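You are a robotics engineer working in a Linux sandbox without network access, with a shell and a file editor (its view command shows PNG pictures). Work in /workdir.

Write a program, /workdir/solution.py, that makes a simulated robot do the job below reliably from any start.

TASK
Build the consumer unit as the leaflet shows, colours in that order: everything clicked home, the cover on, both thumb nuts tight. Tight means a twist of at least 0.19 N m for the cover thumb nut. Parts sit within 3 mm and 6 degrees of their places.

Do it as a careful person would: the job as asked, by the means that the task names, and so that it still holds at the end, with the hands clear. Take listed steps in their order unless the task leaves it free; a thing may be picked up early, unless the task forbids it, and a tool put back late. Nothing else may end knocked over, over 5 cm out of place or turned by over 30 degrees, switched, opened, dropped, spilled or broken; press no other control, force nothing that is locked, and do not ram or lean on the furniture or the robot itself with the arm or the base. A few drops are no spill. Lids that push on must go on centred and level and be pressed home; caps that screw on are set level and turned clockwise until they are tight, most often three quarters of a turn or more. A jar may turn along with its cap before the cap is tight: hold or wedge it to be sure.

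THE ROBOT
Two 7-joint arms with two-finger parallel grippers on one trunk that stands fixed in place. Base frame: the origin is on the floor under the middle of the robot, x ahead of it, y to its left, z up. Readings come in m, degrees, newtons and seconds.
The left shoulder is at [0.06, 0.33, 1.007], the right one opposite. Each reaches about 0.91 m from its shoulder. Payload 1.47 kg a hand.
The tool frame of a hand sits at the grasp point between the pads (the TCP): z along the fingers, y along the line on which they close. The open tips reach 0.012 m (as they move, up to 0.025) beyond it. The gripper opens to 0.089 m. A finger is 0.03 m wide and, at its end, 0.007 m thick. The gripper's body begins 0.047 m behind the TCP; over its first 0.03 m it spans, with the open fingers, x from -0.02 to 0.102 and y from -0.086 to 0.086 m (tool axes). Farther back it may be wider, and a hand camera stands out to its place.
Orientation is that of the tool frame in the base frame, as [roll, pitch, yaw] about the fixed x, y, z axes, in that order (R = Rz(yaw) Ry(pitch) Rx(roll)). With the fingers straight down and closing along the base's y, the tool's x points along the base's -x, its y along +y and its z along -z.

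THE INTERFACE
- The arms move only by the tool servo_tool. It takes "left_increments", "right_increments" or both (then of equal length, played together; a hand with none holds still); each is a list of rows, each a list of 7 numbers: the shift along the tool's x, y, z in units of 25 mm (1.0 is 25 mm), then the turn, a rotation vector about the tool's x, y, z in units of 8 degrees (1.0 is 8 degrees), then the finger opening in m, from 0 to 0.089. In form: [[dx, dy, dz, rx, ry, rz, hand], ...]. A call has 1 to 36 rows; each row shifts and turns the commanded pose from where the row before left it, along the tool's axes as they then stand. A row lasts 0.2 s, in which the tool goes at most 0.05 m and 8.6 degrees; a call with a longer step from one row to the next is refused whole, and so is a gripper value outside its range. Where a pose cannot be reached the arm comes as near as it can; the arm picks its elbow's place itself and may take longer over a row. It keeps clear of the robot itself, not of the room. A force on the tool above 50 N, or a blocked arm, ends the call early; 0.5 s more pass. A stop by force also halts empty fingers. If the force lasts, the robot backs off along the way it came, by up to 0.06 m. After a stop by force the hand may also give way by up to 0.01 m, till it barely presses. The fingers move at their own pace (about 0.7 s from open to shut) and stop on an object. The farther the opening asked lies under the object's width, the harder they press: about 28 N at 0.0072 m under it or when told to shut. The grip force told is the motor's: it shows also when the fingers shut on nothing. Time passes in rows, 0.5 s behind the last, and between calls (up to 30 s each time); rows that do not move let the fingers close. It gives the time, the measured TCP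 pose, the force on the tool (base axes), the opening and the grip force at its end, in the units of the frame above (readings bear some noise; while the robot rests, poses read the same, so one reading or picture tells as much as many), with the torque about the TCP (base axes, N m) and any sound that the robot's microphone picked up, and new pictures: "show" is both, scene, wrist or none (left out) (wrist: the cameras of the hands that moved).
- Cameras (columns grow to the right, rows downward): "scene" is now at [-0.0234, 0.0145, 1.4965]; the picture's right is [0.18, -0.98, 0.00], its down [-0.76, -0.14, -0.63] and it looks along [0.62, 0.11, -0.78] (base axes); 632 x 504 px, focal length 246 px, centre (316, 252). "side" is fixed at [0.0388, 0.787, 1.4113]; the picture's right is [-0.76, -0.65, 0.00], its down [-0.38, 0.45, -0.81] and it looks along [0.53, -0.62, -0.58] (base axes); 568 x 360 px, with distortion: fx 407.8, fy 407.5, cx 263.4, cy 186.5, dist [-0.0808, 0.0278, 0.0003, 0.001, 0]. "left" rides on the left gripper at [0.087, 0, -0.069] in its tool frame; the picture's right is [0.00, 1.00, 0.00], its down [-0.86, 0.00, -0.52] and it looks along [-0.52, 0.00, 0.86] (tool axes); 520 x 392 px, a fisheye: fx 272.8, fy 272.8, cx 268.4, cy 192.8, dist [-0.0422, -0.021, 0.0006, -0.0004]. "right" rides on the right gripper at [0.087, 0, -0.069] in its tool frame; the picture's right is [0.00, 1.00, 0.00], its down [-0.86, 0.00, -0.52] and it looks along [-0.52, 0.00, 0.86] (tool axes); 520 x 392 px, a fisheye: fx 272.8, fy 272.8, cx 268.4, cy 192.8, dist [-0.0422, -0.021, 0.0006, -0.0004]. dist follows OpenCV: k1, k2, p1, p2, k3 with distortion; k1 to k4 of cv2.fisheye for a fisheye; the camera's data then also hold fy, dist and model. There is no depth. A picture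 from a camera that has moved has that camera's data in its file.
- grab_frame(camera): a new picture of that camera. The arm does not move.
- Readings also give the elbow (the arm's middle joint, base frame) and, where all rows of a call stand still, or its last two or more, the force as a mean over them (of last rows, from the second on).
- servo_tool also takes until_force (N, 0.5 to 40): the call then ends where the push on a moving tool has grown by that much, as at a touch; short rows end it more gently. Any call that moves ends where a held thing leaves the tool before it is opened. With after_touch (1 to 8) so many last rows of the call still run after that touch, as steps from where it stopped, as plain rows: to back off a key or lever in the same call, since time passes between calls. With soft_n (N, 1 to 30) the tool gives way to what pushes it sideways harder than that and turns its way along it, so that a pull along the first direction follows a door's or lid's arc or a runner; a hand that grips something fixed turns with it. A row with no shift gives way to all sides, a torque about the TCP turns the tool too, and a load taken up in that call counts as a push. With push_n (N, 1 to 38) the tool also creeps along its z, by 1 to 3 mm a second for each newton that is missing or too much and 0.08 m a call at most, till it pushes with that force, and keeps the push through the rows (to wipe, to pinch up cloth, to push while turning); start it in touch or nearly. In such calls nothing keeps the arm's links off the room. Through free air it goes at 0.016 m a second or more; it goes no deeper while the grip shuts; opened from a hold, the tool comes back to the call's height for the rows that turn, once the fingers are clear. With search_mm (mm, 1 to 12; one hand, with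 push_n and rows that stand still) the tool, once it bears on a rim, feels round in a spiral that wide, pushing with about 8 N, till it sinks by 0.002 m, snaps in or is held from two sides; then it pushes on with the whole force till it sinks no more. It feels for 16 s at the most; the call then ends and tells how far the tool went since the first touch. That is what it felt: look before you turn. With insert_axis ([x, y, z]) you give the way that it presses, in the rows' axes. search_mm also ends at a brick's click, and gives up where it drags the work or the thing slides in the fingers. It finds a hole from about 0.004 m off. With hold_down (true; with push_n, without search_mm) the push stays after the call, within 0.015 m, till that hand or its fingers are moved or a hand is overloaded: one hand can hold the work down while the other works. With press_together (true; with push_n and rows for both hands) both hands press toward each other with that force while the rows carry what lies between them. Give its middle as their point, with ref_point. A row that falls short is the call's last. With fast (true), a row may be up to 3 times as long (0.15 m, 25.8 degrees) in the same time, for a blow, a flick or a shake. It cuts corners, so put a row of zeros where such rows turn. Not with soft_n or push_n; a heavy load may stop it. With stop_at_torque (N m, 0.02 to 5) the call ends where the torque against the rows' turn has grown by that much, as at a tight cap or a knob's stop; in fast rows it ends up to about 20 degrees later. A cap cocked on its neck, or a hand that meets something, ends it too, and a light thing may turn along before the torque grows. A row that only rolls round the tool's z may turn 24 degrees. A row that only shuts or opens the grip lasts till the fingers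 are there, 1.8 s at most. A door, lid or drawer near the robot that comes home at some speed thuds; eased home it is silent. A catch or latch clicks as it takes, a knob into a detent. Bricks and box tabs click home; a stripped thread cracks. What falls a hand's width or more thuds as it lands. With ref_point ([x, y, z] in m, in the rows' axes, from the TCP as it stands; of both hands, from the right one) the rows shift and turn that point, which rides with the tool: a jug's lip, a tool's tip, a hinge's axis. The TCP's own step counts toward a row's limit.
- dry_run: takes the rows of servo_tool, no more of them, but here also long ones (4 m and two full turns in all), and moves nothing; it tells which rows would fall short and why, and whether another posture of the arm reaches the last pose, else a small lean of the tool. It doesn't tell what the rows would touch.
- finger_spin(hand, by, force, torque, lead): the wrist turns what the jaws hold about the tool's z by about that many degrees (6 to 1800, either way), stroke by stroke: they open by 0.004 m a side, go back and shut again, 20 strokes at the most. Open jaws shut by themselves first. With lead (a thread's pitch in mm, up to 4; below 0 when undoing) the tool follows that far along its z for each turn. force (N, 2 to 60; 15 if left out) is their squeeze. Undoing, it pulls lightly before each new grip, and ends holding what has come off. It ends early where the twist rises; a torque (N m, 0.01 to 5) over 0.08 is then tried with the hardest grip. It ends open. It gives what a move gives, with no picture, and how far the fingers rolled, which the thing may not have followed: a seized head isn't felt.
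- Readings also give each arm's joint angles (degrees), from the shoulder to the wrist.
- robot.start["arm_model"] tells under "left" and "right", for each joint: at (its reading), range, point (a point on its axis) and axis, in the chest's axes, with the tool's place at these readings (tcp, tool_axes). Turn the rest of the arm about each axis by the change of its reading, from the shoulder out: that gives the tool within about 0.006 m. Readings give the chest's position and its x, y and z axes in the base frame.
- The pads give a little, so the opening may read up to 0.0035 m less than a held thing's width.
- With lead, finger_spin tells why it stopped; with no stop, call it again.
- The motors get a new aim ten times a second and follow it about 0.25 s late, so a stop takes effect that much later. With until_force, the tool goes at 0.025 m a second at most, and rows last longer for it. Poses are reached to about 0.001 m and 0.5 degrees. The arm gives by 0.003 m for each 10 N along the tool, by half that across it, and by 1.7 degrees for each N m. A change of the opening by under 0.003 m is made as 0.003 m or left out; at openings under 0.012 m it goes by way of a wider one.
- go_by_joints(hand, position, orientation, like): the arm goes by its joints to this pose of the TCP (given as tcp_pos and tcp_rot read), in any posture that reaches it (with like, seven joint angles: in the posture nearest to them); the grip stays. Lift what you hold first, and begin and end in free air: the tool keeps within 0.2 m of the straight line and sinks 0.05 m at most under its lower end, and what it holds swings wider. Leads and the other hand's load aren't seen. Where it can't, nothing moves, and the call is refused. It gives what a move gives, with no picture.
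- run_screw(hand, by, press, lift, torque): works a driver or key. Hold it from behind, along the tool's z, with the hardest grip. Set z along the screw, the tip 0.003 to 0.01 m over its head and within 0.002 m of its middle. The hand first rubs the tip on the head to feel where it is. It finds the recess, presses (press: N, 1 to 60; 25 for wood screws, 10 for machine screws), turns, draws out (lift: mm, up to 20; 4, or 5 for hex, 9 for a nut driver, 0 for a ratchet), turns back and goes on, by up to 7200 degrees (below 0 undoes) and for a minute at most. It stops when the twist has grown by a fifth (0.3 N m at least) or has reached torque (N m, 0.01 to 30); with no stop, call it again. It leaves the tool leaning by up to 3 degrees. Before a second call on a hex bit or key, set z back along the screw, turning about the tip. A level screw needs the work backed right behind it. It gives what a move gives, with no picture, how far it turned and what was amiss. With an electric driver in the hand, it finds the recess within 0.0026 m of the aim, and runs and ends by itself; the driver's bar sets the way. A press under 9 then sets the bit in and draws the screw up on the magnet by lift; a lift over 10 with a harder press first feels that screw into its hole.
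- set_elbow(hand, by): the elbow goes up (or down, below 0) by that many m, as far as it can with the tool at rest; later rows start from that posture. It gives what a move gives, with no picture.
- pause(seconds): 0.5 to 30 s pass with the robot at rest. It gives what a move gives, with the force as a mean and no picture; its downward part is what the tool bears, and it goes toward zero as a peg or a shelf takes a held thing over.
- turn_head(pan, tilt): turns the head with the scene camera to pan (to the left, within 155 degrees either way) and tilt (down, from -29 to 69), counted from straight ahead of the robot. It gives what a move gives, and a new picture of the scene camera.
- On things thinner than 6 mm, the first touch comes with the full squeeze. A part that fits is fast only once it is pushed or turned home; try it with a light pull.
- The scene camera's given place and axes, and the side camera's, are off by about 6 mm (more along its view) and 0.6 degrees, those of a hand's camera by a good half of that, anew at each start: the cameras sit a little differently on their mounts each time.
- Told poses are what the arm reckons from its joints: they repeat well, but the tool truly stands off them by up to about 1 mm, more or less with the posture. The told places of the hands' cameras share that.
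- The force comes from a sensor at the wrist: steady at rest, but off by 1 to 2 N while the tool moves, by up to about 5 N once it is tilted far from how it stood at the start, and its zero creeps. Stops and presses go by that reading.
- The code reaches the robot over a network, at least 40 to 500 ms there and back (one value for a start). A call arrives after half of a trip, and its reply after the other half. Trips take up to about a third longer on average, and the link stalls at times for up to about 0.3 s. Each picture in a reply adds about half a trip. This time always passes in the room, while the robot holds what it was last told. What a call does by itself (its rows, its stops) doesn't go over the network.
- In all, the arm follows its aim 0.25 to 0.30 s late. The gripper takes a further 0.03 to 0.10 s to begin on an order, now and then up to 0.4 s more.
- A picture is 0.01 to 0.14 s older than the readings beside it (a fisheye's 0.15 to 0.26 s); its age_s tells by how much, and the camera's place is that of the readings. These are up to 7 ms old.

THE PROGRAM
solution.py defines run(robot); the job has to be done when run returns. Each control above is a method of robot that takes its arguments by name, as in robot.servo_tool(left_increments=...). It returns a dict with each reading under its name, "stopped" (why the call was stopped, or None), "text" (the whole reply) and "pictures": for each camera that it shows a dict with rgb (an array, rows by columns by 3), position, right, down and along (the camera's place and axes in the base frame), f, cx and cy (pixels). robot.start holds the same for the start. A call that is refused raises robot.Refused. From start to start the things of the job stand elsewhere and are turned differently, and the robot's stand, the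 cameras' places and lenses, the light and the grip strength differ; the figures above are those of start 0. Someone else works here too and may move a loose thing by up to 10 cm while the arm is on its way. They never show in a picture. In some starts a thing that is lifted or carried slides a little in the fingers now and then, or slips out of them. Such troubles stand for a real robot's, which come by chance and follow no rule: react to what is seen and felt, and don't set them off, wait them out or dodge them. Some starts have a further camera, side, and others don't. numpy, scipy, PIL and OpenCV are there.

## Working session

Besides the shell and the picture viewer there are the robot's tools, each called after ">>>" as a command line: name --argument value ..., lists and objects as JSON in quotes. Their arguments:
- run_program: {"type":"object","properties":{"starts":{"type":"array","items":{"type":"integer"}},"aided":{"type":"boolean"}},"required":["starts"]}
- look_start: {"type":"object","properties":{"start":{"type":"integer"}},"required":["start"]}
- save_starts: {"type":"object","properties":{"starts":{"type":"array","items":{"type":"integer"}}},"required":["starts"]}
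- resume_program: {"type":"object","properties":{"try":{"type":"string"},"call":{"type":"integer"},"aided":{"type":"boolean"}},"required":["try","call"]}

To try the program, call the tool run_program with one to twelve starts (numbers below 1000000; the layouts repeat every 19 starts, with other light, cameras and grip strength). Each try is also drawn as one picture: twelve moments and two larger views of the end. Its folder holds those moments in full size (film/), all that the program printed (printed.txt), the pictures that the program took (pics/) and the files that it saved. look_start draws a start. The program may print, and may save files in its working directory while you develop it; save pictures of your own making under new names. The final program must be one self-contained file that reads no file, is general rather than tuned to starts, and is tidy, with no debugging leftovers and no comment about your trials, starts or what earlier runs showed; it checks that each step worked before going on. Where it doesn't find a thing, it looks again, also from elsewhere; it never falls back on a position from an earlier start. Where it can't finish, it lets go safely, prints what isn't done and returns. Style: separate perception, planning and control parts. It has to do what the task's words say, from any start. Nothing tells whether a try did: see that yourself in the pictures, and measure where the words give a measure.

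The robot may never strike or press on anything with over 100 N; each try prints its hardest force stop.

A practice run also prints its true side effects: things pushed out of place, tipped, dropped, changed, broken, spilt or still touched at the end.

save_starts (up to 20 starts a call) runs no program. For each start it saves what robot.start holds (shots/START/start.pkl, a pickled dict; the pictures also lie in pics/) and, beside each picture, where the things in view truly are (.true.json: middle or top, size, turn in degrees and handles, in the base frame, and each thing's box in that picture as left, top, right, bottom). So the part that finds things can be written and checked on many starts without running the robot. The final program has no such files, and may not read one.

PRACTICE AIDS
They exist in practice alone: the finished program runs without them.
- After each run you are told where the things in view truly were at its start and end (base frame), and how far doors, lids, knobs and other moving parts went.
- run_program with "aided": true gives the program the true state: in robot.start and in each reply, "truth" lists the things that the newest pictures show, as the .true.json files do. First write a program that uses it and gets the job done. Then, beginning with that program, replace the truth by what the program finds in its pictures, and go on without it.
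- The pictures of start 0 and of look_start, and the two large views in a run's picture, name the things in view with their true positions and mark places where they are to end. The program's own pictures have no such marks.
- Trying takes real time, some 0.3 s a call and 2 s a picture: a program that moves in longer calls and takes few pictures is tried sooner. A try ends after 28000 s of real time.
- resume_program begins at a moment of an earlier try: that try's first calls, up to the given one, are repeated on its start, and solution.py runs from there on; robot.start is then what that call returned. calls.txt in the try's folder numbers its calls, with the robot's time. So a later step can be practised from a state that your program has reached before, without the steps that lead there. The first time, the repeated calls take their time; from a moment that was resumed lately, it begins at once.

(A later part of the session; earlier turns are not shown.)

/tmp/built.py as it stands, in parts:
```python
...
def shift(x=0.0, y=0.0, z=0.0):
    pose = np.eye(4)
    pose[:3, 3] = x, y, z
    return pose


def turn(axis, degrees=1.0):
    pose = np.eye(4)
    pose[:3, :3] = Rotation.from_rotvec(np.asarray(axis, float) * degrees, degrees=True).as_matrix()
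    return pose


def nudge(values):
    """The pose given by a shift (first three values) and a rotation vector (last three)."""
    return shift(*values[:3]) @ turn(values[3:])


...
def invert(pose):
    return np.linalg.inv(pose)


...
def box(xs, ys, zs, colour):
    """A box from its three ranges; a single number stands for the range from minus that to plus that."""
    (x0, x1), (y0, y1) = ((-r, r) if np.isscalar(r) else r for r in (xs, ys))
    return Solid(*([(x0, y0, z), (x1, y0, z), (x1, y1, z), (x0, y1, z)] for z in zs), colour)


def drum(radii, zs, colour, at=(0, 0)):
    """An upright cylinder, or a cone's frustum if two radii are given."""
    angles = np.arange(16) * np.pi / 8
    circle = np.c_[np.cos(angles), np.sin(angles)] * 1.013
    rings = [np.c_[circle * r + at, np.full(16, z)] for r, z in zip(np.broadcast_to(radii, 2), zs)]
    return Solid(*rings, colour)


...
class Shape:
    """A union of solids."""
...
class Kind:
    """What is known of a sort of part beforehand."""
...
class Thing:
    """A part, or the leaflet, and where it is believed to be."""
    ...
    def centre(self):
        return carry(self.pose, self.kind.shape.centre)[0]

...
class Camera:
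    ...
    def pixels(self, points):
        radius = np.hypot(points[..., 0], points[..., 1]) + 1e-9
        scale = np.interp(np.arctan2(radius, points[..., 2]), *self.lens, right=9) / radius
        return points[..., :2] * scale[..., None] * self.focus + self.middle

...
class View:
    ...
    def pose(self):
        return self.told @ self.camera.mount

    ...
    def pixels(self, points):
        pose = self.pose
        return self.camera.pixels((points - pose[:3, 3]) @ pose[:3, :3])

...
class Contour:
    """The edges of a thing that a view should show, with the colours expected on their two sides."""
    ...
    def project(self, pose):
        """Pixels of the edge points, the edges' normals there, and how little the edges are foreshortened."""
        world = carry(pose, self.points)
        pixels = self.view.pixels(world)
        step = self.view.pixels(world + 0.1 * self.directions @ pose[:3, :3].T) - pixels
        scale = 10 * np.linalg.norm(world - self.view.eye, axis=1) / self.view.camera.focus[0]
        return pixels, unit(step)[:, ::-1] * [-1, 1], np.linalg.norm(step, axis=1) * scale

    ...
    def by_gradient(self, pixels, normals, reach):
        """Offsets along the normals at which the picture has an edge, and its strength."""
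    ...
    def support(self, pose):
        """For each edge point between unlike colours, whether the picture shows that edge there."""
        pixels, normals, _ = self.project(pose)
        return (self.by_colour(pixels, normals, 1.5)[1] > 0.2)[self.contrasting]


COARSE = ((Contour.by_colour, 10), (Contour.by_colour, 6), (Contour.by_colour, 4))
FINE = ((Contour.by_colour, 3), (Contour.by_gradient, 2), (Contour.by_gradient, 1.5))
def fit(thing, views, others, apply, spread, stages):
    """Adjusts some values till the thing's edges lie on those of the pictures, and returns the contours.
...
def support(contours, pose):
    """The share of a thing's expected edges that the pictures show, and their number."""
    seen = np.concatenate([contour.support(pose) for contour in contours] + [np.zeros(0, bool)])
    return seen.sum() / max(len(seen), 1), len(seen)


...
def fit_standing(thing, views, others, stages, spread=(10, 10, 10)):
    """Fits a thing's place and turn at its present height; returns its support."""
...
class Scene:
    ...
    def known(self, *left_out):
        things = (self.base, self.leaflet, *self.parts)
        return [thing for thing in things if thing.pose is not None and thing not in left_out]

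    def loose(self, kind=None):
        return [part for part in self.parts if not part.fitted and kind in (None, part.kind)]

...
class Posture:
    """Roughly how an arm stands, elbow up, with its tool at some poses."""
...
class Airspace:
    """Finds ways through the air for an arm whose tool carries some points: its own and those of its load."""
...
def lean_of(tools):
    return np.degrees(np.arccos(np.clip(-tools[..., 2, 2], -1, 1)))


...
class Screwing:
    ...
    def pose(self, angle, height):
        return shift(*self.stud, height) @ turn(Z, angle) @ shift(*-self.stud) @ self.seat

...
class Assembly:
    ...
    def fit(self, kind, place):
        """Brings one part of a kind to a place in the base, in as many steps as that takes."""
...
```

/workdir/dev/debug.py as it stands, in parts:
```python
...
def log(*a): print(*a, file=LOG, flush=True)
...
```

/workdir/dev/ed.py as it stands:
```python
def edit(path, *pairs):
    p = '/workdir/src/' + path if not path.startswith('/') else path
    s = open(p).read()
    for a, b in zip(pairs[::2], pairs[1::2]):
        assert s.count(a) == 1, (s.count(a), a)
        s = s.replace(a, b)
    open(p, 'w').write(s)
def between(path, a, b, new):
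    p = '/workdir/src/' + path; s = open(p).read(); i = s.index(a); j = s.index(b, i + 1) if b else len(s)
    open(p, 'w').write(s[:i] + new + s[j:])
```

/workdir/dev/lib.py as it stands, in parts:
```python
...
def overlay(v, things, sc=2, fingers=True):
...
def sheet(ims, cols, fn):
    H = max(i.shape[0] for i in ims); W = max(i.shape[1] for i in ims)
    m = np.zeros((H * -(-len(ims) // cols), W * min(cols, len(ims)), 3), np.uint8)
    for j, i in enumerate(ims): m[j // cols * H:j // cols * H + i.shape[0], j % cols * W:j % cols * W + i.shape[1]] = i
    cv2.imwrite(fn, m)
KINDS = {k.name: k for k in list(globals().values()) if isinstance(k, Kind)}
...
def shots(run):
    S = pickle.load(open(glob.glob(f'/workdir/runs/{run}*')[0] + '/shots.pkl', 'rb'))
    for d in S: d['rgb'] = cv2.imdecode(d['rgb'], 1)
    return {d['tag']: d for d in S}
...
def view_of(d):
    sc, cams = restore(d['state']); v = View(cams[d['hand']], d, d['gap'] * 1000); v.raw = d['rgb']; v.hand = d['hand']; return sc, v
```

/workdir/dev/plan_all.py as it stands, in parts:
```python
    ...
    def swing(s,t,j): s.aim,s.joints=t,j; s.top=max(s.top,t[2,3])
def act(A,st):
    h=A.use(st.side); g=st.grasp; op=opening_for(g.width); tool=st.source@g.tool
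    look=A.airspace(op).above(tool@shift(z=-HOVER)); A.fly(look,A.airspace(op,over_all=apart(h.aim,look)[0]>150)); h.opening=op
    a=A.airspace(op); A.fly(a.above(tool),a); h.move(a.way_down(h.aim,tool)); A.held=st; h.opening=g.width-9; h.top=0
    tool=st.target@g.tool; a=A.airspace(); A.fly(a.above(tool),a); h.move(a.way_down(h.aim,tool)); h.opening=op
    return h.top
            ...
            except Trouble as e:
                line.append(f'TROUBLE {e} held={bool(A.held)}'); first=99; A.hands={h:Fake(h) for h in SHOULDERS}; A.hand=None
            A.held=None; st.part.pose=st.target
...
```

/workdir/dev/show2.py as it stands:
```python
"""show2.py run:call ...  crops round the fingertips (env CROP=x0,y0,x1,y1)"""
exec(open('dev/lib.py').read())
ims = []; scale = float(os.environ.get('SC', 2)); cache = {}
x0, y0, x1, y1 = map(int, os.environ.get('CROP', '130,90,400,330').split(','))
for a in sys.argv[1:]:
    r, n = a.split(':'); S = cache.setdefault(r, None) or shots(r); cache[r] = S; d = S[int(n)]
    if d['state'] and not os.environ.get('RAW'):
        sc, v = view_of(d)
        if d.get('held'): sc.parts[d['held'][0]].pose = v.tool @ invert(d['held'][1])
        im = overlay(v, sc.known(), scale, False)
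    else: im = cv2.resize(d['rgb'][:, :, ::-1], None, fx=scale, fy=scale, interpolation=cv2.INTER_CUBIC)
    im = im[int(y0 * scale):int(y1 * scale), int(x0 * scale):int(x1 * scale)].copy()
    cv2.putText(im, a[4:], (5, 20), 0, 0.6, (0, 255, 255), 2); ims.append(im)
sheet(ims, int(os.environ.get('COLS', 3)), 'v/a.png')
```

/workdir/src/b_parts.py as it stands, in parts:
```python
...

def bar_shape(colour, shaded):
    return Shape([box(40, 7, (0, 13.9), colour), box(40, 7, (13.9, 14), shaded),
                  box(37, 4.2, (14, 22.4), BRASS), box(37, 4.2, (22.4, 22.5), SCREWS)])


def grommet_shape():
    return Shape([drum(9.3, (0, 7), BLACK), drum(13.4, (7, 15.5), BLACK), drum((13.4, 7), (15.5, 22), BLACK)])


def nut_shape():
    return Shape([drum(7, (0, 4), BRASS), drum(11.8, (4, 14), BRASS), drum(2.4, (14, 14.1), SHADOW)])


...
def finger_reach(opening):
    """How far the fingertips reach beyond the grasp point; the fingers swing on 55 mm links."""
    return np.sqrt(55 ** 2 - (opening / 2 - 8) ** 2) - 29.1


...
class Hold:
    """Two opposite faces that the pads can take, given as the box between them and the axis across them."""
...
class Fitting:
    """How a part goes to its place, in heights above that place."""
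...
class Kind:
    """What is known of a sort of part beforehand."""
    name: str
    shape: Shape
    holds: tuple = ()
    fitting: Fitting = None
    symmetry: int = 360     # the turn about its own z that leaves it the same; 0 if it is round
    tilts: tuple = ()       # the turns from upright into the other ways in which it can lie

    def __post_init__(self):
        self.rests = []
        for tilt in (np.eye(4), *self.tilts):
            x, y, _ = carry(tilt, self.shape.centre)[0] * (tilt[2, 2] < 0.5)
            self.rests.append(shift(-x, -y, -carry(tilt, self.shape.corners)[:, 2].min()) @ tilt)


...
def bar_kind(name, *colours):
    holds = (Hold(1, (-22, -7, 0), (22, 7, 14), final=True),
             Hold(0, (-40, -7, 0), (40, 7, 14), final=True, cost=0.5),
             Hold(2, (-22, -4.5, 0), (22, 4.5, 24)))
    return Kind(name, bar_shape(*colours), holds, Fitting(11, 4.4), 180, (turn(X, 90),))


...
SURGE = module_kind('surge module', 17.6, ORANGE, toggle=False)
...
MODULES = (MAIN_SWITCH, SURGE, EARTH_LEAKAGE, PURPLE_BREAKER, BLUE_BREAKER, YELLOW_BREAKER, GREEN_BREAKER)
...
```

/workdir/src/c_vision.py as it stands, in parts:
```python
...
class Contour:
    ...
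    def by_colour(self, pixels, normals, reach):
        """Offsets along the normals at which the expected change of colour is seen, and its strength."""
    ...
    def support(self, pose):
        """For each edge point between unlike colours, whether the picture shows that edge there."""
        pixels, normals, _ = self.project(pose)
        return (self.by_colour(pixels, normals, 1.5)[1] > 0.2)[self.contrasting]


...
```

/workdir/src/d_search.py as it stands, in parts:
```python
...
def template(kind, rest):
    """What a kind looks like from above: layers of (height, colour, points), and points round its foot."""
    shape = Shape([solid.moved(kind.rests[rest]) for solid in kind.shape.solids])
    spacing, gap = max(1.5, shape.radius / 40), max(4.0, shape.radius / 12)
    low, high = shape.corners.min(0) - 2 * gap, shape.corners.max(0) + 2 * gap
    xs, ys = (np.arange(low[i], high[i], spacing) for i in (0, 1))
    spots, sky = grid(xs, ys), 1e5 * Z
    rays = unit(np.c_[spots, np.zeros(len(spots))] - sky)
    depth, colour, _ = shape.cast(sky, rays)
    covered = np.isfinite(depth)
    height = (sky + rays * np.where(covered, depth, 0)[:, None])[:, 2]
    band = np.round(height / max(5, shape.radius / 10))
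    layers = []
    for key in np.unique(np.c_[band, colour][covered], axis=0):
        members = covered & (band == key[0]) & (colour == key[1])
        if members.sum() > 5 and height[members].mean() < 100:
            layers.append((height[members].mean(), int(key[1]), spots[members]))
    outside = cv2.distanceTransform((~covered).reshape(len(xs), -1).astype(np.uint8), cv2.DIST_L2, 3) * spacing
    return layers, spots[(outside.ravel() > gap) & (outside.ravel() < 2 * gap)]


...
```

View /workdir/v/a.png

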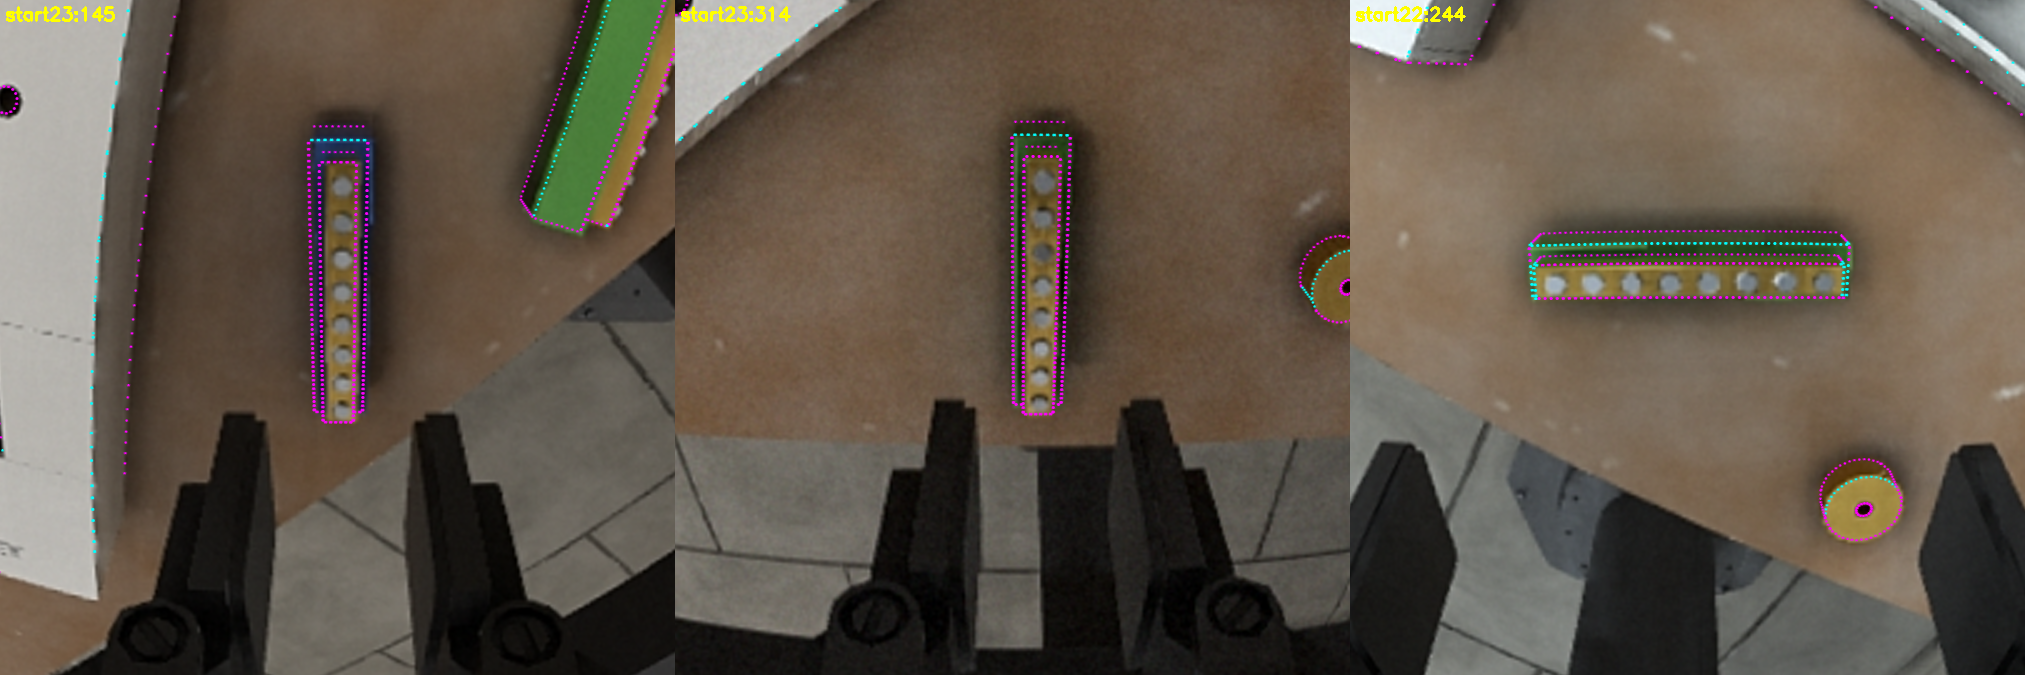

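```bash
cd /workdir && cp -r src src_024 && cat > /tmp/e.py <<'E'
exec(open('dev/ed.py').read())
between('b_parts.py', 'def bar_shape', 'def grommet_shape', '''def bar_shape(colour, shaded, distant=False):
    """A terminal bar. From a distance its screws blend with the brass."""
    screws = [drum(2.6, (22.5, 24), GREY, (x, 0)) for x in np.arange(-31.5, 32, 9)]
    return Shape([box(40, 7, (0, 13.9), colour), box(40, 7, (13.9, 14), shaded), box(37, 4.2, (14, 22.5), BRASS),
                  *([box(37, 4.2, (22.5, 22.6), SCREWS)] if distant else screws)])


''')
edit('b_parts.py', '''    tilts: tuple = ()       # the turns from upright into the other ways in which it can lie
''', '''    tilts: tuple = ()       # the turns from upright into the other ways in which it can lie
    distant: Shape = None   # how it looks from a distance, if not like its shape
''', "Fitting(11, 4.4), 180, (turn(X, 90),))", "Fitting(11, 4.4), 180, (turn(X, 90),), bar_shape(*colours, True))")
edit('d_search.py', 'for solid in kind.shape.solids])\n    spacing', 'for solid in (kind.distant or kind.shape).solids])\n    spacing')
E
python /tmp/e.py; export OMP_NUM_THREADS=1 OPENBLAS_NUM_THREADS=1; python dev/err_check.py 024_start19 024_start22 024_start23 024_start24 024_start25 024_start28 | sed '/cover/,$d'
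```

```text
('bar', '0', '14') 15 mean [ 0.72  0.14 -1.36  0.93] sd [2.34 0.66 1.67 0.05] minshare 0.82
       ('start22', 193, 0) [1.68 0.04 0.   0.98]
       ('start23', 145, 0) [1.48 0.57 0.   0.97]
       ('start23', 185, 0) [ 2.86  0.2  -3.4   0.98]
       ('start23', 223, 0) [-6.94 -0.   -3.4   0.82]
       ('start23', 226, 0) [ 1.49  0.34 -3.4   0.88]
       ('start23', 314, 0) [1.48 1.61 0.   0.97]
       ('start23', 355, 0) [ 4.4  -0.   -3.4   0.94]
       ('start25', 117, 0) [ 1.25 -1.12  0.    0.92]
('bar', '0', '80') 3 mean [ 1.13 -0.49  0.    0.91] sd [0.79 0.16 0.   0.06] minshare 0.86
       ('start22', 244, 10) [ 2.24 -0.41  0.    0.86]
('bar', '1', '24') 11 mean [-0.38  0.35  0.    0.89] sd [0.6  2.37 0.   0.03] minshare 0.84
       ('start19', 82, 0) [-0.88 -1.94  0.    0.86]
       ('start22', 81, 0) [0.37 3.01 0.   0.91]
       ('start22', 100, 10) [-0.32 -3.35  0.    0.91]
       ('start22', 146, 0) [-0.73  2.23  0.    0.86]
       ('start22', 217, 10) [0.06 2.09 0.   0.88]
       ('start23', 264, 0) [-0.1   2.85  0.    0.84]
       ('start25', 84, 0) [-0.82 -2.27  0.    0.9 ]
       ('start28', 86, 0) [-0.34 -2.65  0.    0.87]
       ('start28', 140, 0) [0.76 2.96 0.   0.87]
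('bar', '1', '80') 15 mean [-1.67 -0.06  0.    0.83] sd [1.33 0.78 0.   0.06] minshare 0.77
       ('start22', 114, 60) [-3.17  0.03  0.    0.88]
       ('start22', 176, 60) [-3.51  0.31  0.    0.81]
       ('start22', 231, 60) [-2.94  0.35  0.    0.78]
       ('start23', 132, 60) [-2.24 -0.11  0.    0.77]
       ('start23', 279, 60) [-2.18 -1.39  0.    0.86]
       ('start23', 299, 60) [-2.86 -1.2   0.    0.82]
       ('start24', 97, 60) [-2.48  0.07  0.    0.8 ]
       ('start25', 98, 60) [-1.9   0.51  0.    0.81]
       ('start28', 100, 60) [-1.98  0.56  0.    0.8 ]
       ('start28', 154, 60) [-1.6  -1.45  0.    0.87]
```

```bash
cd /workdir && cat > dev/show3.py <<'E'
"""show3.py kind run:call ...: the refitted part nearest the middle of the view, raw and overlaid"""
exec(open('dev/lib.py').read())
ims = []; k = float(os.environ.get('SC', 4)); R = int(os.environ.get('R', 70))
for a in sys.argv[2:]:
    r, n = a.split(':'); d = shots(r)[int(n)]; sc, v = view_of(d)
    t = min((p for p in sc.loose() if p.pose is not None and sys.argv[1] in p.kind.name), key=lambda p: np.linalg.norm(v.pixels(p.centre) - [268, 190]))
    print(fit_standing(t, [v], sc.known(t), COARSE[1:] + FINE), t.centre, [(x['centre'], x.get('size')) for x in d['truth'] or [] if t.kind.name.split()[0] in x['name']])
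    u = v.pixels(t.centre); x0, y0 = (np.maximum(u - R, 0) * k).astype(int); n = int(2 * R * k)
    ims += [overlay(v, th, k, False)[y0:y0 + n, x0:x0 + n] for th in ([], [t])]
sheet(ims, int(os.environ.get('COLS', 4)), 'v/a.png')
E
SC=3.5 python dev/show3.py bar 024_start22:81 024_start22:176 024_start22:244 024_start23:145
```

```text
(np.float64(0.9088541666666666), 384) [481.05 228.32 747.  ] [([0.484, 0.229, 0.747], [0.08, 0.014, 0.024])]
(np.float64(0.8126649076517151), 379) [512.02 229.12 747.  ] [([0.515, 0.231, 0.747], [0.08, 0.014, 0.024])]
(np.float64(0.8557457212713936), 409) [513.83 229.31 752.  ] [([0.467, -0.304, 0.758], [0.036, 0.082, 0.077]), ([0.516, 0.23, 0.752], [0.08, 0.014, 0.024])]
(np.float64(0.9700149925037481), 667) [448.55 169.66 752.  ] [([0.45, 0.169, 0.752], [0.08, 0.014, 0.024])]
```

View /workdir/v/a.png

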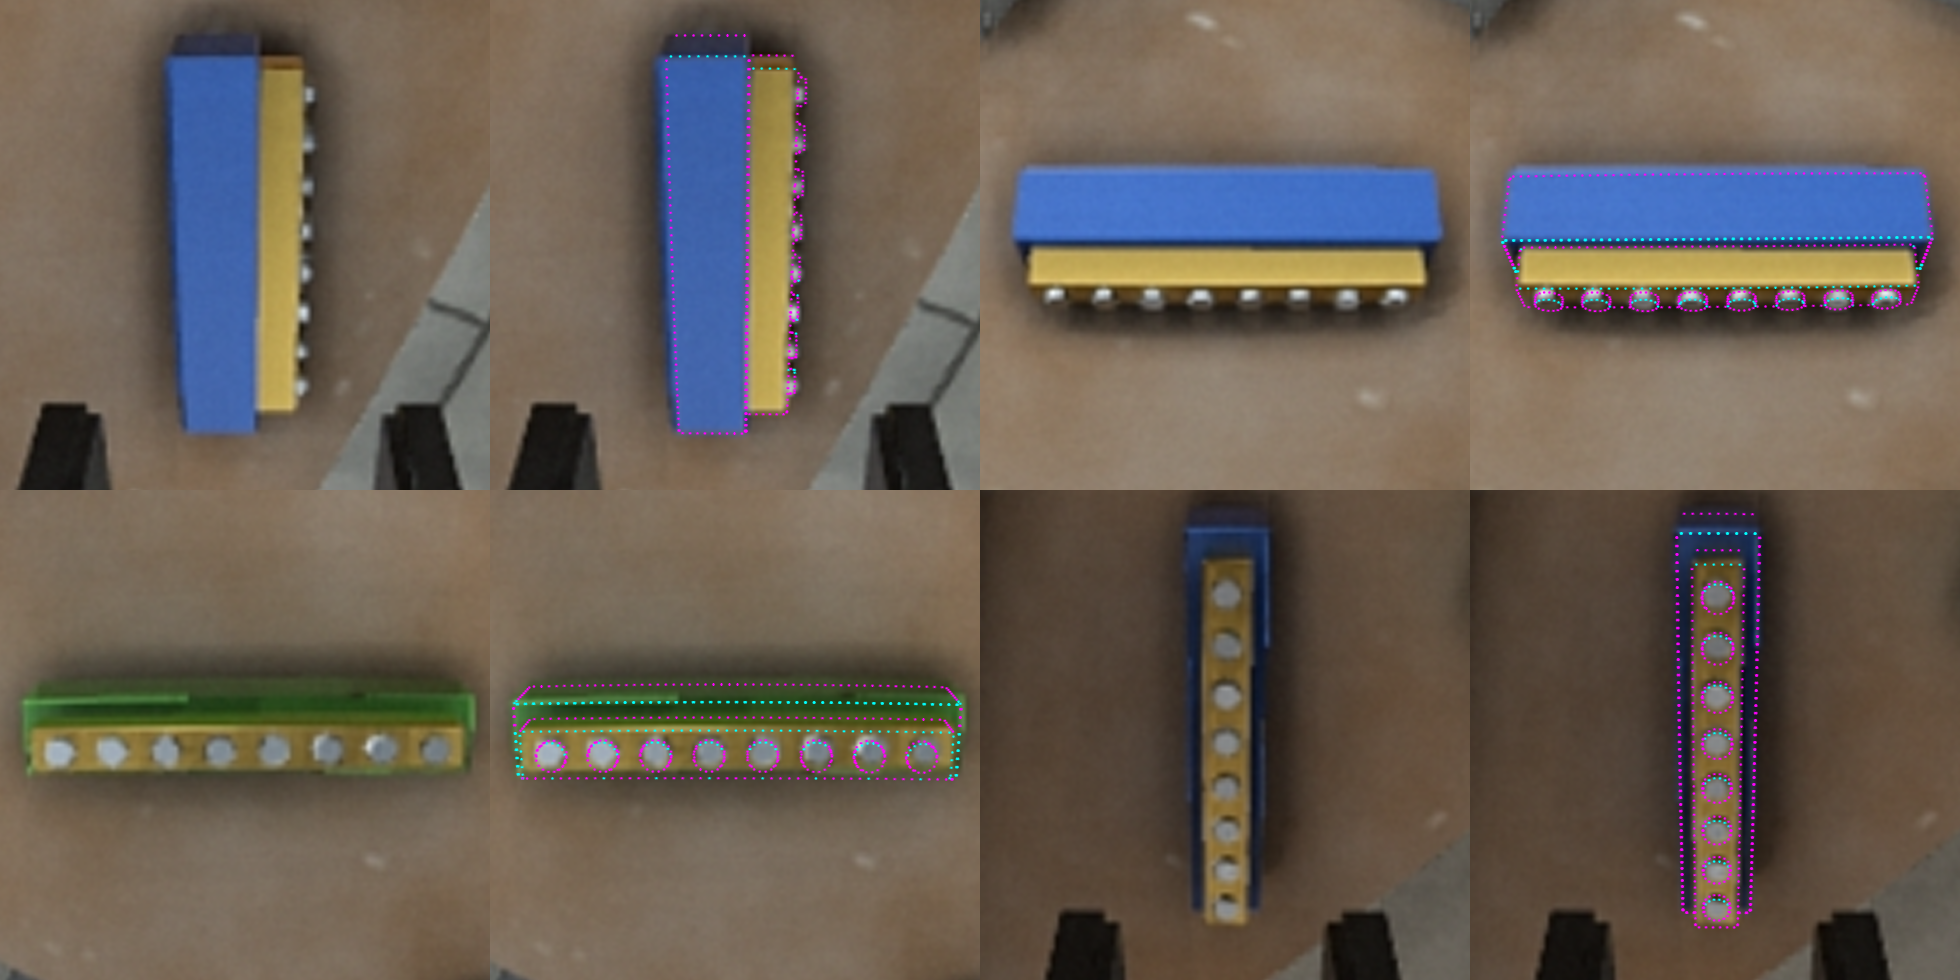

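```bash
cd /workdir && cat > dev/dims.py <<'E'
"""Fits shape dimensions of a kind over many close views (poses refitted in each)."""
exec(open('dev/lib.py').read())
def cases(runs, word):
    out = []
    for r in runs:
        S = shots(r); log = open(glob.glob(f'runs/{r}*')[0] + '/log.txt').read()
        for m in re.finditer(r'^#\d+ t\d+ (.*?) r(\d) \[ *(\S+) +(\S+)\] \w+ w(\d+) lean (\d+).*\n(?:      .*\n)*   check #(\d+)', log, re.M):
            if word not in m[1]: continue
            d = S[int(m[7])]; sc, v = view_of(d); at = np.array([float(m[3]), float(m[4])])
            t = min((p for p in sc.loose(KINDS[m[1]]) if p.pose is not None), key=lambda p: np.linalg.norm(p.pose[:2, 3] - at))
            c = [np.array(x['centre']) * 1000 for x in d['truth'] or [] if t.kind.name.split()[0] in x['name']]
            c = [x for x in c if np.linalg.norm((x - t.centre)[:2]) < 8 and abs(x[2] - t.centre[2]) < 2]
            if c: out.append((v, t, c[0]))
    return out
def residual(C, make, p):
    tot = []
    for v, t, c in C:
        th = Thing(Kind('x', make(t, p), symmetry=t.kind.symmetry or 360), t.pose)
        fit_standing(th, [v], [], COARSE[2:] + FINE)
        k = Contour(v, th, []); px, n, _ = k.project(th.pose); o, w = k.by_gradient(px, n, 2)
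        tot.append((w * np.exp(-(o / 0.6) ** 2)).sum() / len(w))
    return np.mean(tot)
def optimise(C, make, p, steps=(1.0, 0.5, 0.25)):
    p = np.array(p, float); best = residual(C, make, p)
    for s in steps:
        for i in range(len(p)):
            for sg in (1, -1):
                while True:
                    q = p.copy(); q[i] += sg * s; r = residual(C, make, q)
                    if r <= best: break
                    p, best = q, r
        print(s, p, round(best, 3), flush=True)
    return p
RUNS = ['024_start19', '024_start22', '024_start23', '024_start24', '024_start25', '024_start28']
if __name__ == '__main__':
    C = cases(RUNS, 'bar')[::2]; print(len(C))
    def make(t, p):
        a, b = t.kind.shape.solids[0].colour, t.kind.shape.solids[1].colour
        return Shape([box(40, 7, (0, p[0] - 0.1), a), box(40, 7, (p[0] - 0.1, p[0]), b), box(p[4], p[5], (p[0], p[1]), BRASS), *[drum(p[3], (p[1], p[2]), GREY, (x, 0)) for x in np.arange(-31.5, 32, 9)]])
    optimise(C, make, [16, 24, 25.5, 2.5, 37, 4.2], (0.5, 0.25))
E
export OMP_NUM_THREADS=1 OPENBLAS_NUM_THREADS=1; time python dev/dims.py
```

```text
19
0.5 [16.  23.5 25.5  2.  37.   4.2] 0.453
0.25 [15.75 23.5  25.25  2.   37.    4.2 ] 0.462
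real	0m15.985s
user	0m15.675s
sys	0m0.299s
```

```bash
cd /workdir && cat > /tmp/e.py <<'E'
exec(open('dev/ed.py').read())
between('b_parts.py', 'def bar_shape', 'def grommet_shape', '''def bar_shape(colour, shaded, distant=False):
    """A terminal bar. From a distance its screws blend with the brass."""
    screws = [drum(2.1, (23.7, 25.3), GREY, (x, 0)) for x in np.arange(-31.5, 32, 9)]
    return Shape([box(40, 7, (0, 15.8), colour), box(40, 7, (15.8, 15.9), shaded), box(37, 4.2, (15.9, 23.7), BRASS),
                  *([box(37, 4.2, (23.7, 23.8), SCREWS)] if distant else screws)])


''')
edit('b_parts.py', 'Hold(1, (-22, -7, 0), (22, 7, 14), final=True)', 'Hold(1, (-22, -7, 0), (22, 7, 16), final=True)',
 'Hold(0, (-40, -7, 0), (40, 7, 14), final=True, cost=0.5)', 'Hold(0, (-40, -7, 0), (40, 7, 16), final=True, cost=0.5)')
E
python /tmp/e.py; export OMP_NUM_THREADS=1 OPENBLAS_NUM_THREADS=1; python dev/err_check.py 024_start19 024_start22 024_start23 024_start24 024_start25 024_start28 | sed '/cover/,$d'
cat > /tmp/d2.py <<'E'
__name__ = 'x'
exec(open('dev/dims.py').read())
C = cases(RUNS, 'grommet'); print('grommet', len(C))
optimise(C, lambda t, p: Shape([drum(p[0], (0, p[1]), BLACK), drum(p[2], (p[1], p[3]), BLACK), drum((p[2], p[4]), (p[3], p[5]), BLACK)]), [9.3, 7, 13.4, 15.5, 7, 22], (0.5, 0.25))
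C = cases(RUNS, 'nut'); print('nut', len(C))
optimise(C, lambda t, p: Shape([drum(7, (0, p[0]), BRASS), drum(p[1], (p[0], p[2]), BRASS), drum(p[3], (p[2], p[2] + 0.1), SHADOW)]), [4, 11.8, 14, 2.4], (0.5, 0.25))
C = [c for c in cases(RUNS, '') if c[1].kind in MODULES][::3]; print('modules', len(C))
def make(t, p):
    half = t.kind.shape.corners[:, 0].max(); colour = t.kind.shape.solids[3].colour; SZ, NZ, NY, L, TZ = p
    solids = [box(half, L, (5.5, SZ), WHITE), box(half, (17.7, L), (0, SZ), WHITE), box(half, (-L, -17.7), (0, SZ), WHITE), box(half - 0.3, NY, (SZ, NZ), colour), box(half - 1.3, (8.3, 18.3), (NZ, NZ + 0.1), WHITE)]
    return Shape(solids + [box(half - 2.8, (-14.5, -7.5), (NZ, TZ if t.kind is not SURGE else NZ + 0.1), BLACK)])
optimise(C, make, [49.5, 67.5, 22.4, 41, 77], (0.5, 0.25))
E
python /tmp/d2.py
```

```text
('bar', '0', '14') 14 mean [-0.39  0.13 -0.56  0.95] sd [2.19 0.62 1.63 0.04] minshare 0.85
       ('start23', 185, 0) [ 2.55  0.27 -2.75  0.94]
       ('start23', 223, 0) [-7.46  0.08 -2.75  0.85]
('bar', '0', '80') 3 mean [ 0.35 -0.42  0.65  0.89] sd [0.42 0.14 0.   0.07] minshare 0.80
('bar', '1', '24') 11 mean [-0.17  0.26  0.    0.92] sd [0.58 1.36 0.   0.02] minshare 0.89
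       ('start22', 81, 0) [0.45 2.01 0.   0.9 ]
       ('start22', 100, 10) [-0.16 -2.11  0.    0.92]
       ('start23', 264, 0) [0.15 1.62 0.   0.92]
       ('start28', 140, 0) [1.   1.84 0.   0.89]
('bar', '1', '80') 15 mean [-0.91 -0.09  0.    0.86] sd [1.03 0.75 0.   0.05] minshare 0.76
       ('start22', 114, 60) [-2.3   0.09  0.    0.89]
       ('start22', 176, 60) [-2.54  0.34  0.    0.85]
       ('start22', 231, 60) [-1.88  0.21  0.    0.81]
       ('start23', 279, 60) [-1.18 -1.08  0.    0.91]
       ('start23', 299, 60) [-1.83 -1.34  0.    0.88]
       ('start28', 154, 60) [-1.24 -1.45  0.    0.87]
grommet 14
0.5 [ 7.8  7.  13.4 15.5  7.  22. ] 0.485
0.25 [ 7.55  6.75 13.65 15.5   7.   22.  ] 0.522
nut 3
0.5 [ 3.5 12.3 14.   2.4] 0.62
0.25 [ 4.25 12.55 13.25  2.4 ] 0.673
modules 26
0.5 [49.5 68.  22.4 41.  76.5] 0.439
0.25 [49.25 68.   22.4  41.   76.25] 0.443
```

```bash
cd /workdir && cat > /tmp/e.py <<'E'
exec(open('dev/ed.py').read())
edit('b_parts.py', 'drum(11.8, (4, 14), BRASS), drum(2.4, (14, 14.1), SHADOW)', 'drum(12.4, (4, 13.7), BRASS), drum(2.4, (13.7, 13.8), SHADOW)',
  'drum(13.4, (7, 15.5), BLACK), drum((13.4, 7), (15.5, 22), BLACK)', 'drum(13.5, (7, 15.5), BLACK), drum((13.5, 7), (15.5, 22), BLACK)')
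E
python /tmp/e.py; cat > dev/err_hand.py <<'E'
"""err_hand.py runs...: the in-hand fit against the plan and the truth, in the tool frame"""
exec(open('dev/lib.py').read())
SP = eval(os.environ.get('SP', '[3, 0.3, 3, 0.5, 3]'))
rows = {}
for r in sys.argv[1:]:
    for n, d in shots(r).items():
        if not d['held']: continue
        sc, v = view_of(d); i, g, w = d['held']; t = sc.parts[i]; plan = v.tool @ invert(g)
        tip = shift(z=finger_reach(w) - 5)
        def apply(values): t.pose = v.tool @ tip @ nudge(values) @ invert(g @ tip); apply.v = values
        cs = fit(t, [v], sc.known(t), apply, [*SP, 0.5 if t.kind.symmetry else 1e-3], COARSE * 2 + FINE)
        share, count = support(cs, t.pose); p0 = Thing(t.kind, plan); s0 = support([Contour(v, p0, sc.known(t))], plan)[0]
        moved = np.abs(np.concatenate([((c.project(t.pose)[0] - c.project(plan)[0]) * c.project(plan)[1]).sum(1) for c in cs]))
        c = [np.array(x['centre']) * 1000 - p0.centre for x in d['truth'] or [] if t.kind.name.split()[0] in x['name']]
        e = min(c, key=np.linalg.norm) @ v.tool[:3, :3] if c else np.full(3, np.nan)
        key = (t.kind.name if t.kind not in MODULES else 'module').split()[-1]
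        rows.setdefault(key, []).append((r[9:], n, round(w), *apply.v[[0, 2, 4]], share, s0, np.percentile(moved, 90), *e[[0, 2]]))
for k, L in sorted(rows.items()):
    a = np.array([l[3:] for l in L]); print(k, len(L), 'median', np.nanmedian(a, 0), 'sd', np.nanstd(a, 0)[:3])
    for l in L:
        if np.abs(l[3:5]).max() > 2 or abs(l[5]) > 3 or l[6] < 0.7: print('      ', l[:3], np.array(l[3:]))
E
export OMP_NUM_THREADS=1 OPENBLAS_NUM_THREADS=1; python dev/err_hand.py 024_start19 024_start22 024_start23 024_start24 024_start25 024_start28
```

```text
bar 16 median [ 1.4  -0.16 -0.29  0.94  0.8   4.24  1.81  0.71] sd [2.18 1.46 2.39]
       ('19', 162, 14) [ 0.7  -2.95 -4.84  0.98  0.84  4.61  0.28 -2.25]
       ('19', 241, 14) [ 2.3   0.15 -1.09  0.78  0.57  7.91  4.32 -0.8 ]
       ('22', 251, 80) [ 2.89  0.47 -0.75  0.84  0.24  8.6   3.85  1.18]
       ('23', 152, 14) [ 3.07  0.86 -0.36  0.98  0.6   9.06  2.83  1.08]
       ('23', 192, 14) [ 4.98 -2.87  4.25  0.98  0.79  3.87  5.11 -3.13]
       ('23', 233, 14) [ 1.47 -2.43 -4.82  0.96  0.8   4.93  2.62 -2.27]
       ('23', 321, 14) [ 5.15 -1.01  0.97  0.92  0.49 10.2   5.28  1.01]
       ('23', 362, 14) [ 5.85 -2.26  4.62  0.95  0.68  5.88  7.66 -2.84]
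       ('24', 164, 14) [-0.71  2.61 -1.09  0.93  0.86  3.61  1.64  0.99]
       ('25', 164, 14) [-2.43  0.44  0.37  0.83  0.67  5.15 -0.57 -3.6 ]
cover 3 median [ 0.16 -0.05 -0.44  0.88  0.88  1.07  0.18 -0.  ] sd [0.54 0.36 0.21]
grommet 12 median [ 0.08  0.71 -1.08  0.99  0.96  1.33  0.19  0.18] sd [0.49 0.53 1.15]
       ('23', 55, 27) [ 0.28  0.45 -3.15  1.    1.    1.83  0.28  0.27]
module 30 median [ 0.41  0.54 -0.23  0.96  0.89  1.61  0.27  0.44] sd [0.51 0.56 0.85]
       ('22', 276, 45) [ 1.5  -0.65 -4.52  0.98  0.97  3.03 -0.01  0.53]
nut 11 median [ -0.     0.42   0.18   1.     0.96   0.96 -11.75   0.14] sd [0.48 1.4  0.87]
       ('19', 650, 23) [ 0.34 -4.16 -2.73  0.42  0.49  6.52 -4.68 -1.8 ]
       ('24', 570, 23) [-0.32  0.39  0.36  0.47  0.48  0.2  -3.47 25.47]
plate 2 median [ 1.63 -0.15 -1.37  1.    1.    3.5   8.37 18.33] sd [0.24 0.37 0.8 ]
```

```bash
cd /workdir && CROP=160,130,380,330 SC=2.2 COLS=4 python dev/show2.py 024_start24:570 024_start19:650 024_start24:695 024_start24:710 2>&1 | tail -1; grep -n "inhand" -B3 runs/024_start24/log.txt | tail -18 | cut -c1-160
```

```text
KeyError: 695
119-   check #441 [ 0.2 -0.3  0.   0.   0.  -0. ] 
120-   picked gap 24.8
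121:   inhand [-1.9 -0.3  0.7 -0.   2.3 -0. ] [ 1. 64.] used true [-0.4  0.1  0.1] 0
--
129-#557 t1170 thumb nut r0 [439. 106.] right w23 lean 10/10 roll -61/7 FINAL tip [-1.5  0.   5.1] c6.0 cpu1.1
130-   check #563 [ 0.4  0.   0.   0.   0.  -0. ] 
131-   picked gap 24.8
132:   inhand [-2.4  0.   2.  -0.   1.1 -0. ] [ 0.5 59. ]  true [-138.3  241.2  -25.6] 0
--
138-#679 t1437 blanking plate r0 [ 680. -267.] right w27 lean 0/0 roll -66/61 FINAL tip [-8.7  0.  11.2] c4.3 cpu0.6
139-   check #684 [0.  0.4 0.  0.  0.  0.1] 
140-   picked gap 28.0
141:   inhand [-2.1 -0.  -0.2  0.   0.6 -0. ] [ 1. 16.] used true [-0.9 -0.5 -0.9] 0
--
145-#696 t1471 blanking plate r0 [ 645. -341.] right w27 lean 0/0 roll -41/63 FINAL tip [-8.7  0.  11.2] c4.3 cpu0.2
146-   check #701 [-0.6  0.3  0.   0.   0.   0.5] 
147-   picked gap 28.0
148:   inhand [-2.1 -0.1  0.6 -0.   2.2  0.1] [ 1. 15.] used true [ -0.6  17.2 -35.8] 0
```

```bash
cd /workdir && grep -n "base #" runs/024_start24/log.txt | tail -2; python - <<'E'
exec(open('dev/lib.py').read())
print([n for n, d in shots('024_start24').items() if d['held']][-4:])
E
CROP=160,130,380,330 SC=2.2 COLS=4 python dev/show2.py 024_start24:570 024_start19:650 024_start24:691 024_start24:708 2>&1 | tail -1
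```

```text
142:   base #690 [-0.4 -0.2  0. ] [645.9  85.4]
149:   base #707 [-0.  -0.1  0. ] [645.8  85.5]
[447, 570, 690, 707]
KeyError: 691
```

View /workdir/v/a.png

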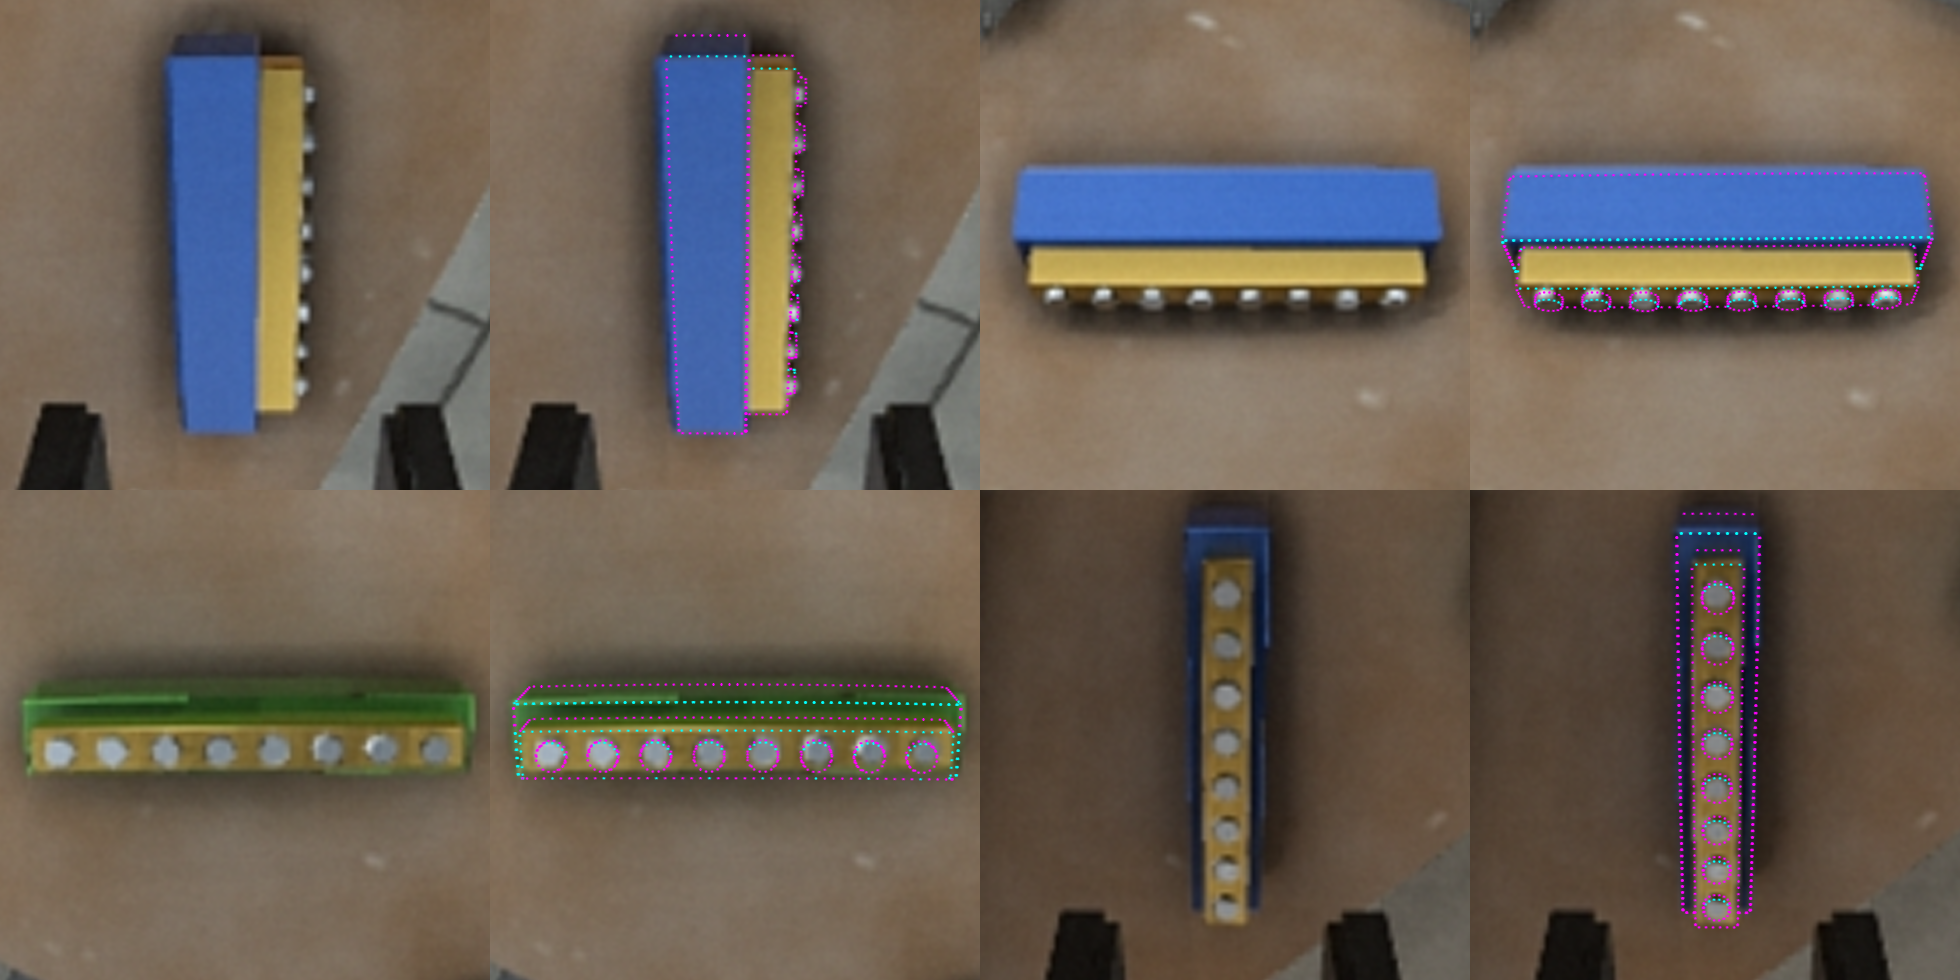

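```bash
cd /workdir && CROP=170,130,370,320 SC=2 COLS=4 python dev/show2.py 024_start24:570 024_start19:650 024_start24:690 024_start24:707 2>&1 | tail -1
```

```text
(no output)
```

View /workdir/v/a.png

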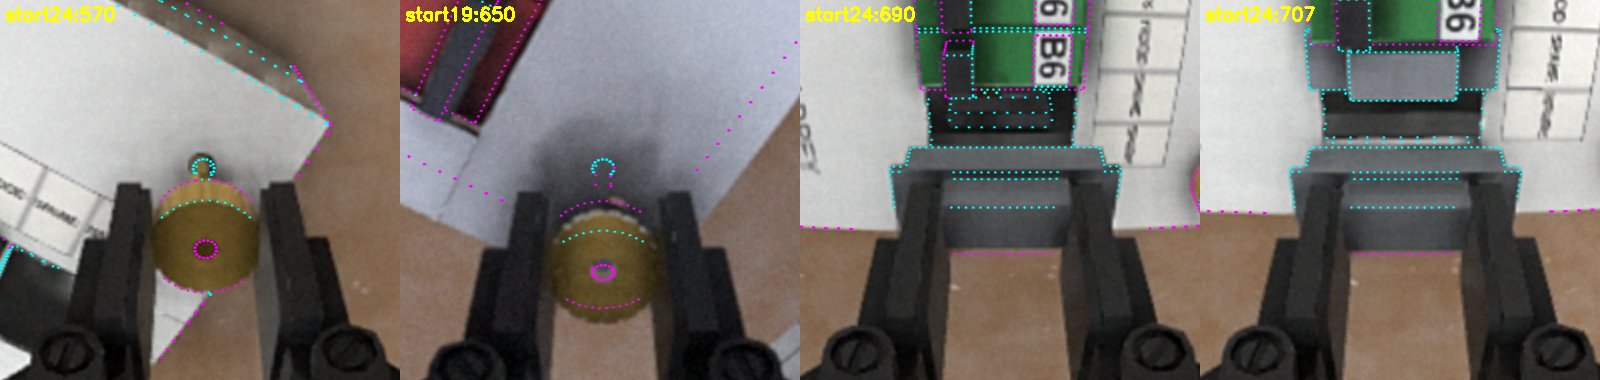

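```bash
cd /workdir && cat > /tmp/e.py <<'E'
exec(open('dev/ed.py').read())
edit('c_vision.py', '''        return (self.by_colour(pixels, normals, 1.5)[1] > 0.2)[self.contrasting]
''', '''        offsets, strengths = self.by_gradient(pixels, normals, 1.5)
        sharp = (np.abs(offsets) < 0.8) & (strengths > 0.25)
        return (sharp | (self.by_colour(pixels, normals, 1.5)[1] > 0.2))[self.contrasting]
''')
edit('/workdir/dev/plan_all.py', "line.append(f'TROUBLE {e} held={bool(A.held)}')", "import traceback; line.append(f'TROUBLE {e} held={bool(A.held)} ' + '>'.join(f.name for f in traceback.extract_tb(e.__traceback__)) + str(LAST)); first=99",
"def act(A,st):", '''LAST=[]
_fl=Airspace.flight
def flight(s,j,a,b):
    LAST[:]=[j.round(),a[:3,3].round(),b[:3,3].round(),round(float(lean_of(a))),round(float(lean_of(b))),Posture(s.side,b).roll.round()]; return _fl(s,j,a,b)
Airspace.flight=flight
def act(A,st):''')
E
python /tmp/e.py; export OMP_NUM_THREADS=1 OPENBLAS_NUM_THREADS=1; (python dev/plan_all.py 50 7 9 > /tmp/p1.txt 2>&1 &  python dev/plan_all.py 50 18 14 > /tmp/p2.txt 2>&1; wait); cat /tmp/p1.txt /tmp/p2.txt | sed 's/array//g; s/np.float64//g; s/  */ /g'
```

```text
 main swit (2, ([ 640., -434.])) c99.0 t5.7 R w45 lean60/30 roll134/-98 | TROUBLE there is no way through the air held=False <module>>act>fly[([ -6., -37., 0., 132., -0., 84., -6.]), ([ 350., -363., 1070.]), ([ 563., -551., 805.]), 0, 60, (133.0)]
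 surge mod (2, ([ 863., -327.])) c99.0 t9.7 R w50 lean20/20 roll31/-84 ->[ 703. -516.] | R w45 lean60/30 roll-0/-94 | HIGH 1098
 cover (0, ([775., 353.])) c99.0 t1.0 L w28 lean20/20 roll-127/53 | HIGH 1154
 thumb nut None c99.0 t0.1 NO PLAN
layout 7 steps 20 time 46
 main swit (2, ([ 890., -361.])) c99.0 t4.2 R w45 lean45/45 roll11/74 ->[515. 90.] | HIGH 1106 | L w45 lean0/0 roll28/108
 surge mod (1, ([ 644., -467.])) c99.0 t7.7 R w82 lean0/0 roll-28/-87 ->[ 639. -482.] | R w82 lean30/60 roll-60/-3 ->[515. 90.] | TROUBLE there is no way through the air held=False <module>>act>fly[([-31., 33., -3., 66., 30., 91., 70.]), ([ 621., -548., 1023.]), ([ 630., -514., 792.]), 30, 30, (-61.0)] | L w45 lean0/0 roll42/-69
layout 9 steps 27 time 54
 earth lea (2, ([ 788., -276.])) c99.0 t3.6 R w45 lean45/45 roll108/71 ->[485. 85.] | TROUBLE there is no way through the air held=False <module>>act>fly[([ -6., -37., 0., 132., -0., 84., -6.]), ([ 350., -363., 1070.]), ([ 720., -386., 820.]), 0, 45, (108.0)] | L w45 lean0/0 roll30/99
 thumb nut None c99.0 t0.2 NO PLAN
 thumb nut None c99.0 t0.1 NO PLAN
layout 18 steps 26 time 36
 cover (0, ([668., 515.])) c99.0 t0.8 L w60 lean10/10 roll67/-104 ->[650. 505.] | HIGH 1068 | L w28 lean0/0 roll11/28 | HIGH 1033
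 thumb nut None c99.0 t0.2 NO PLAN
 thumb nut None c99.0 t0.1 NO PLAN
layout 14 steps 26 time 42
```

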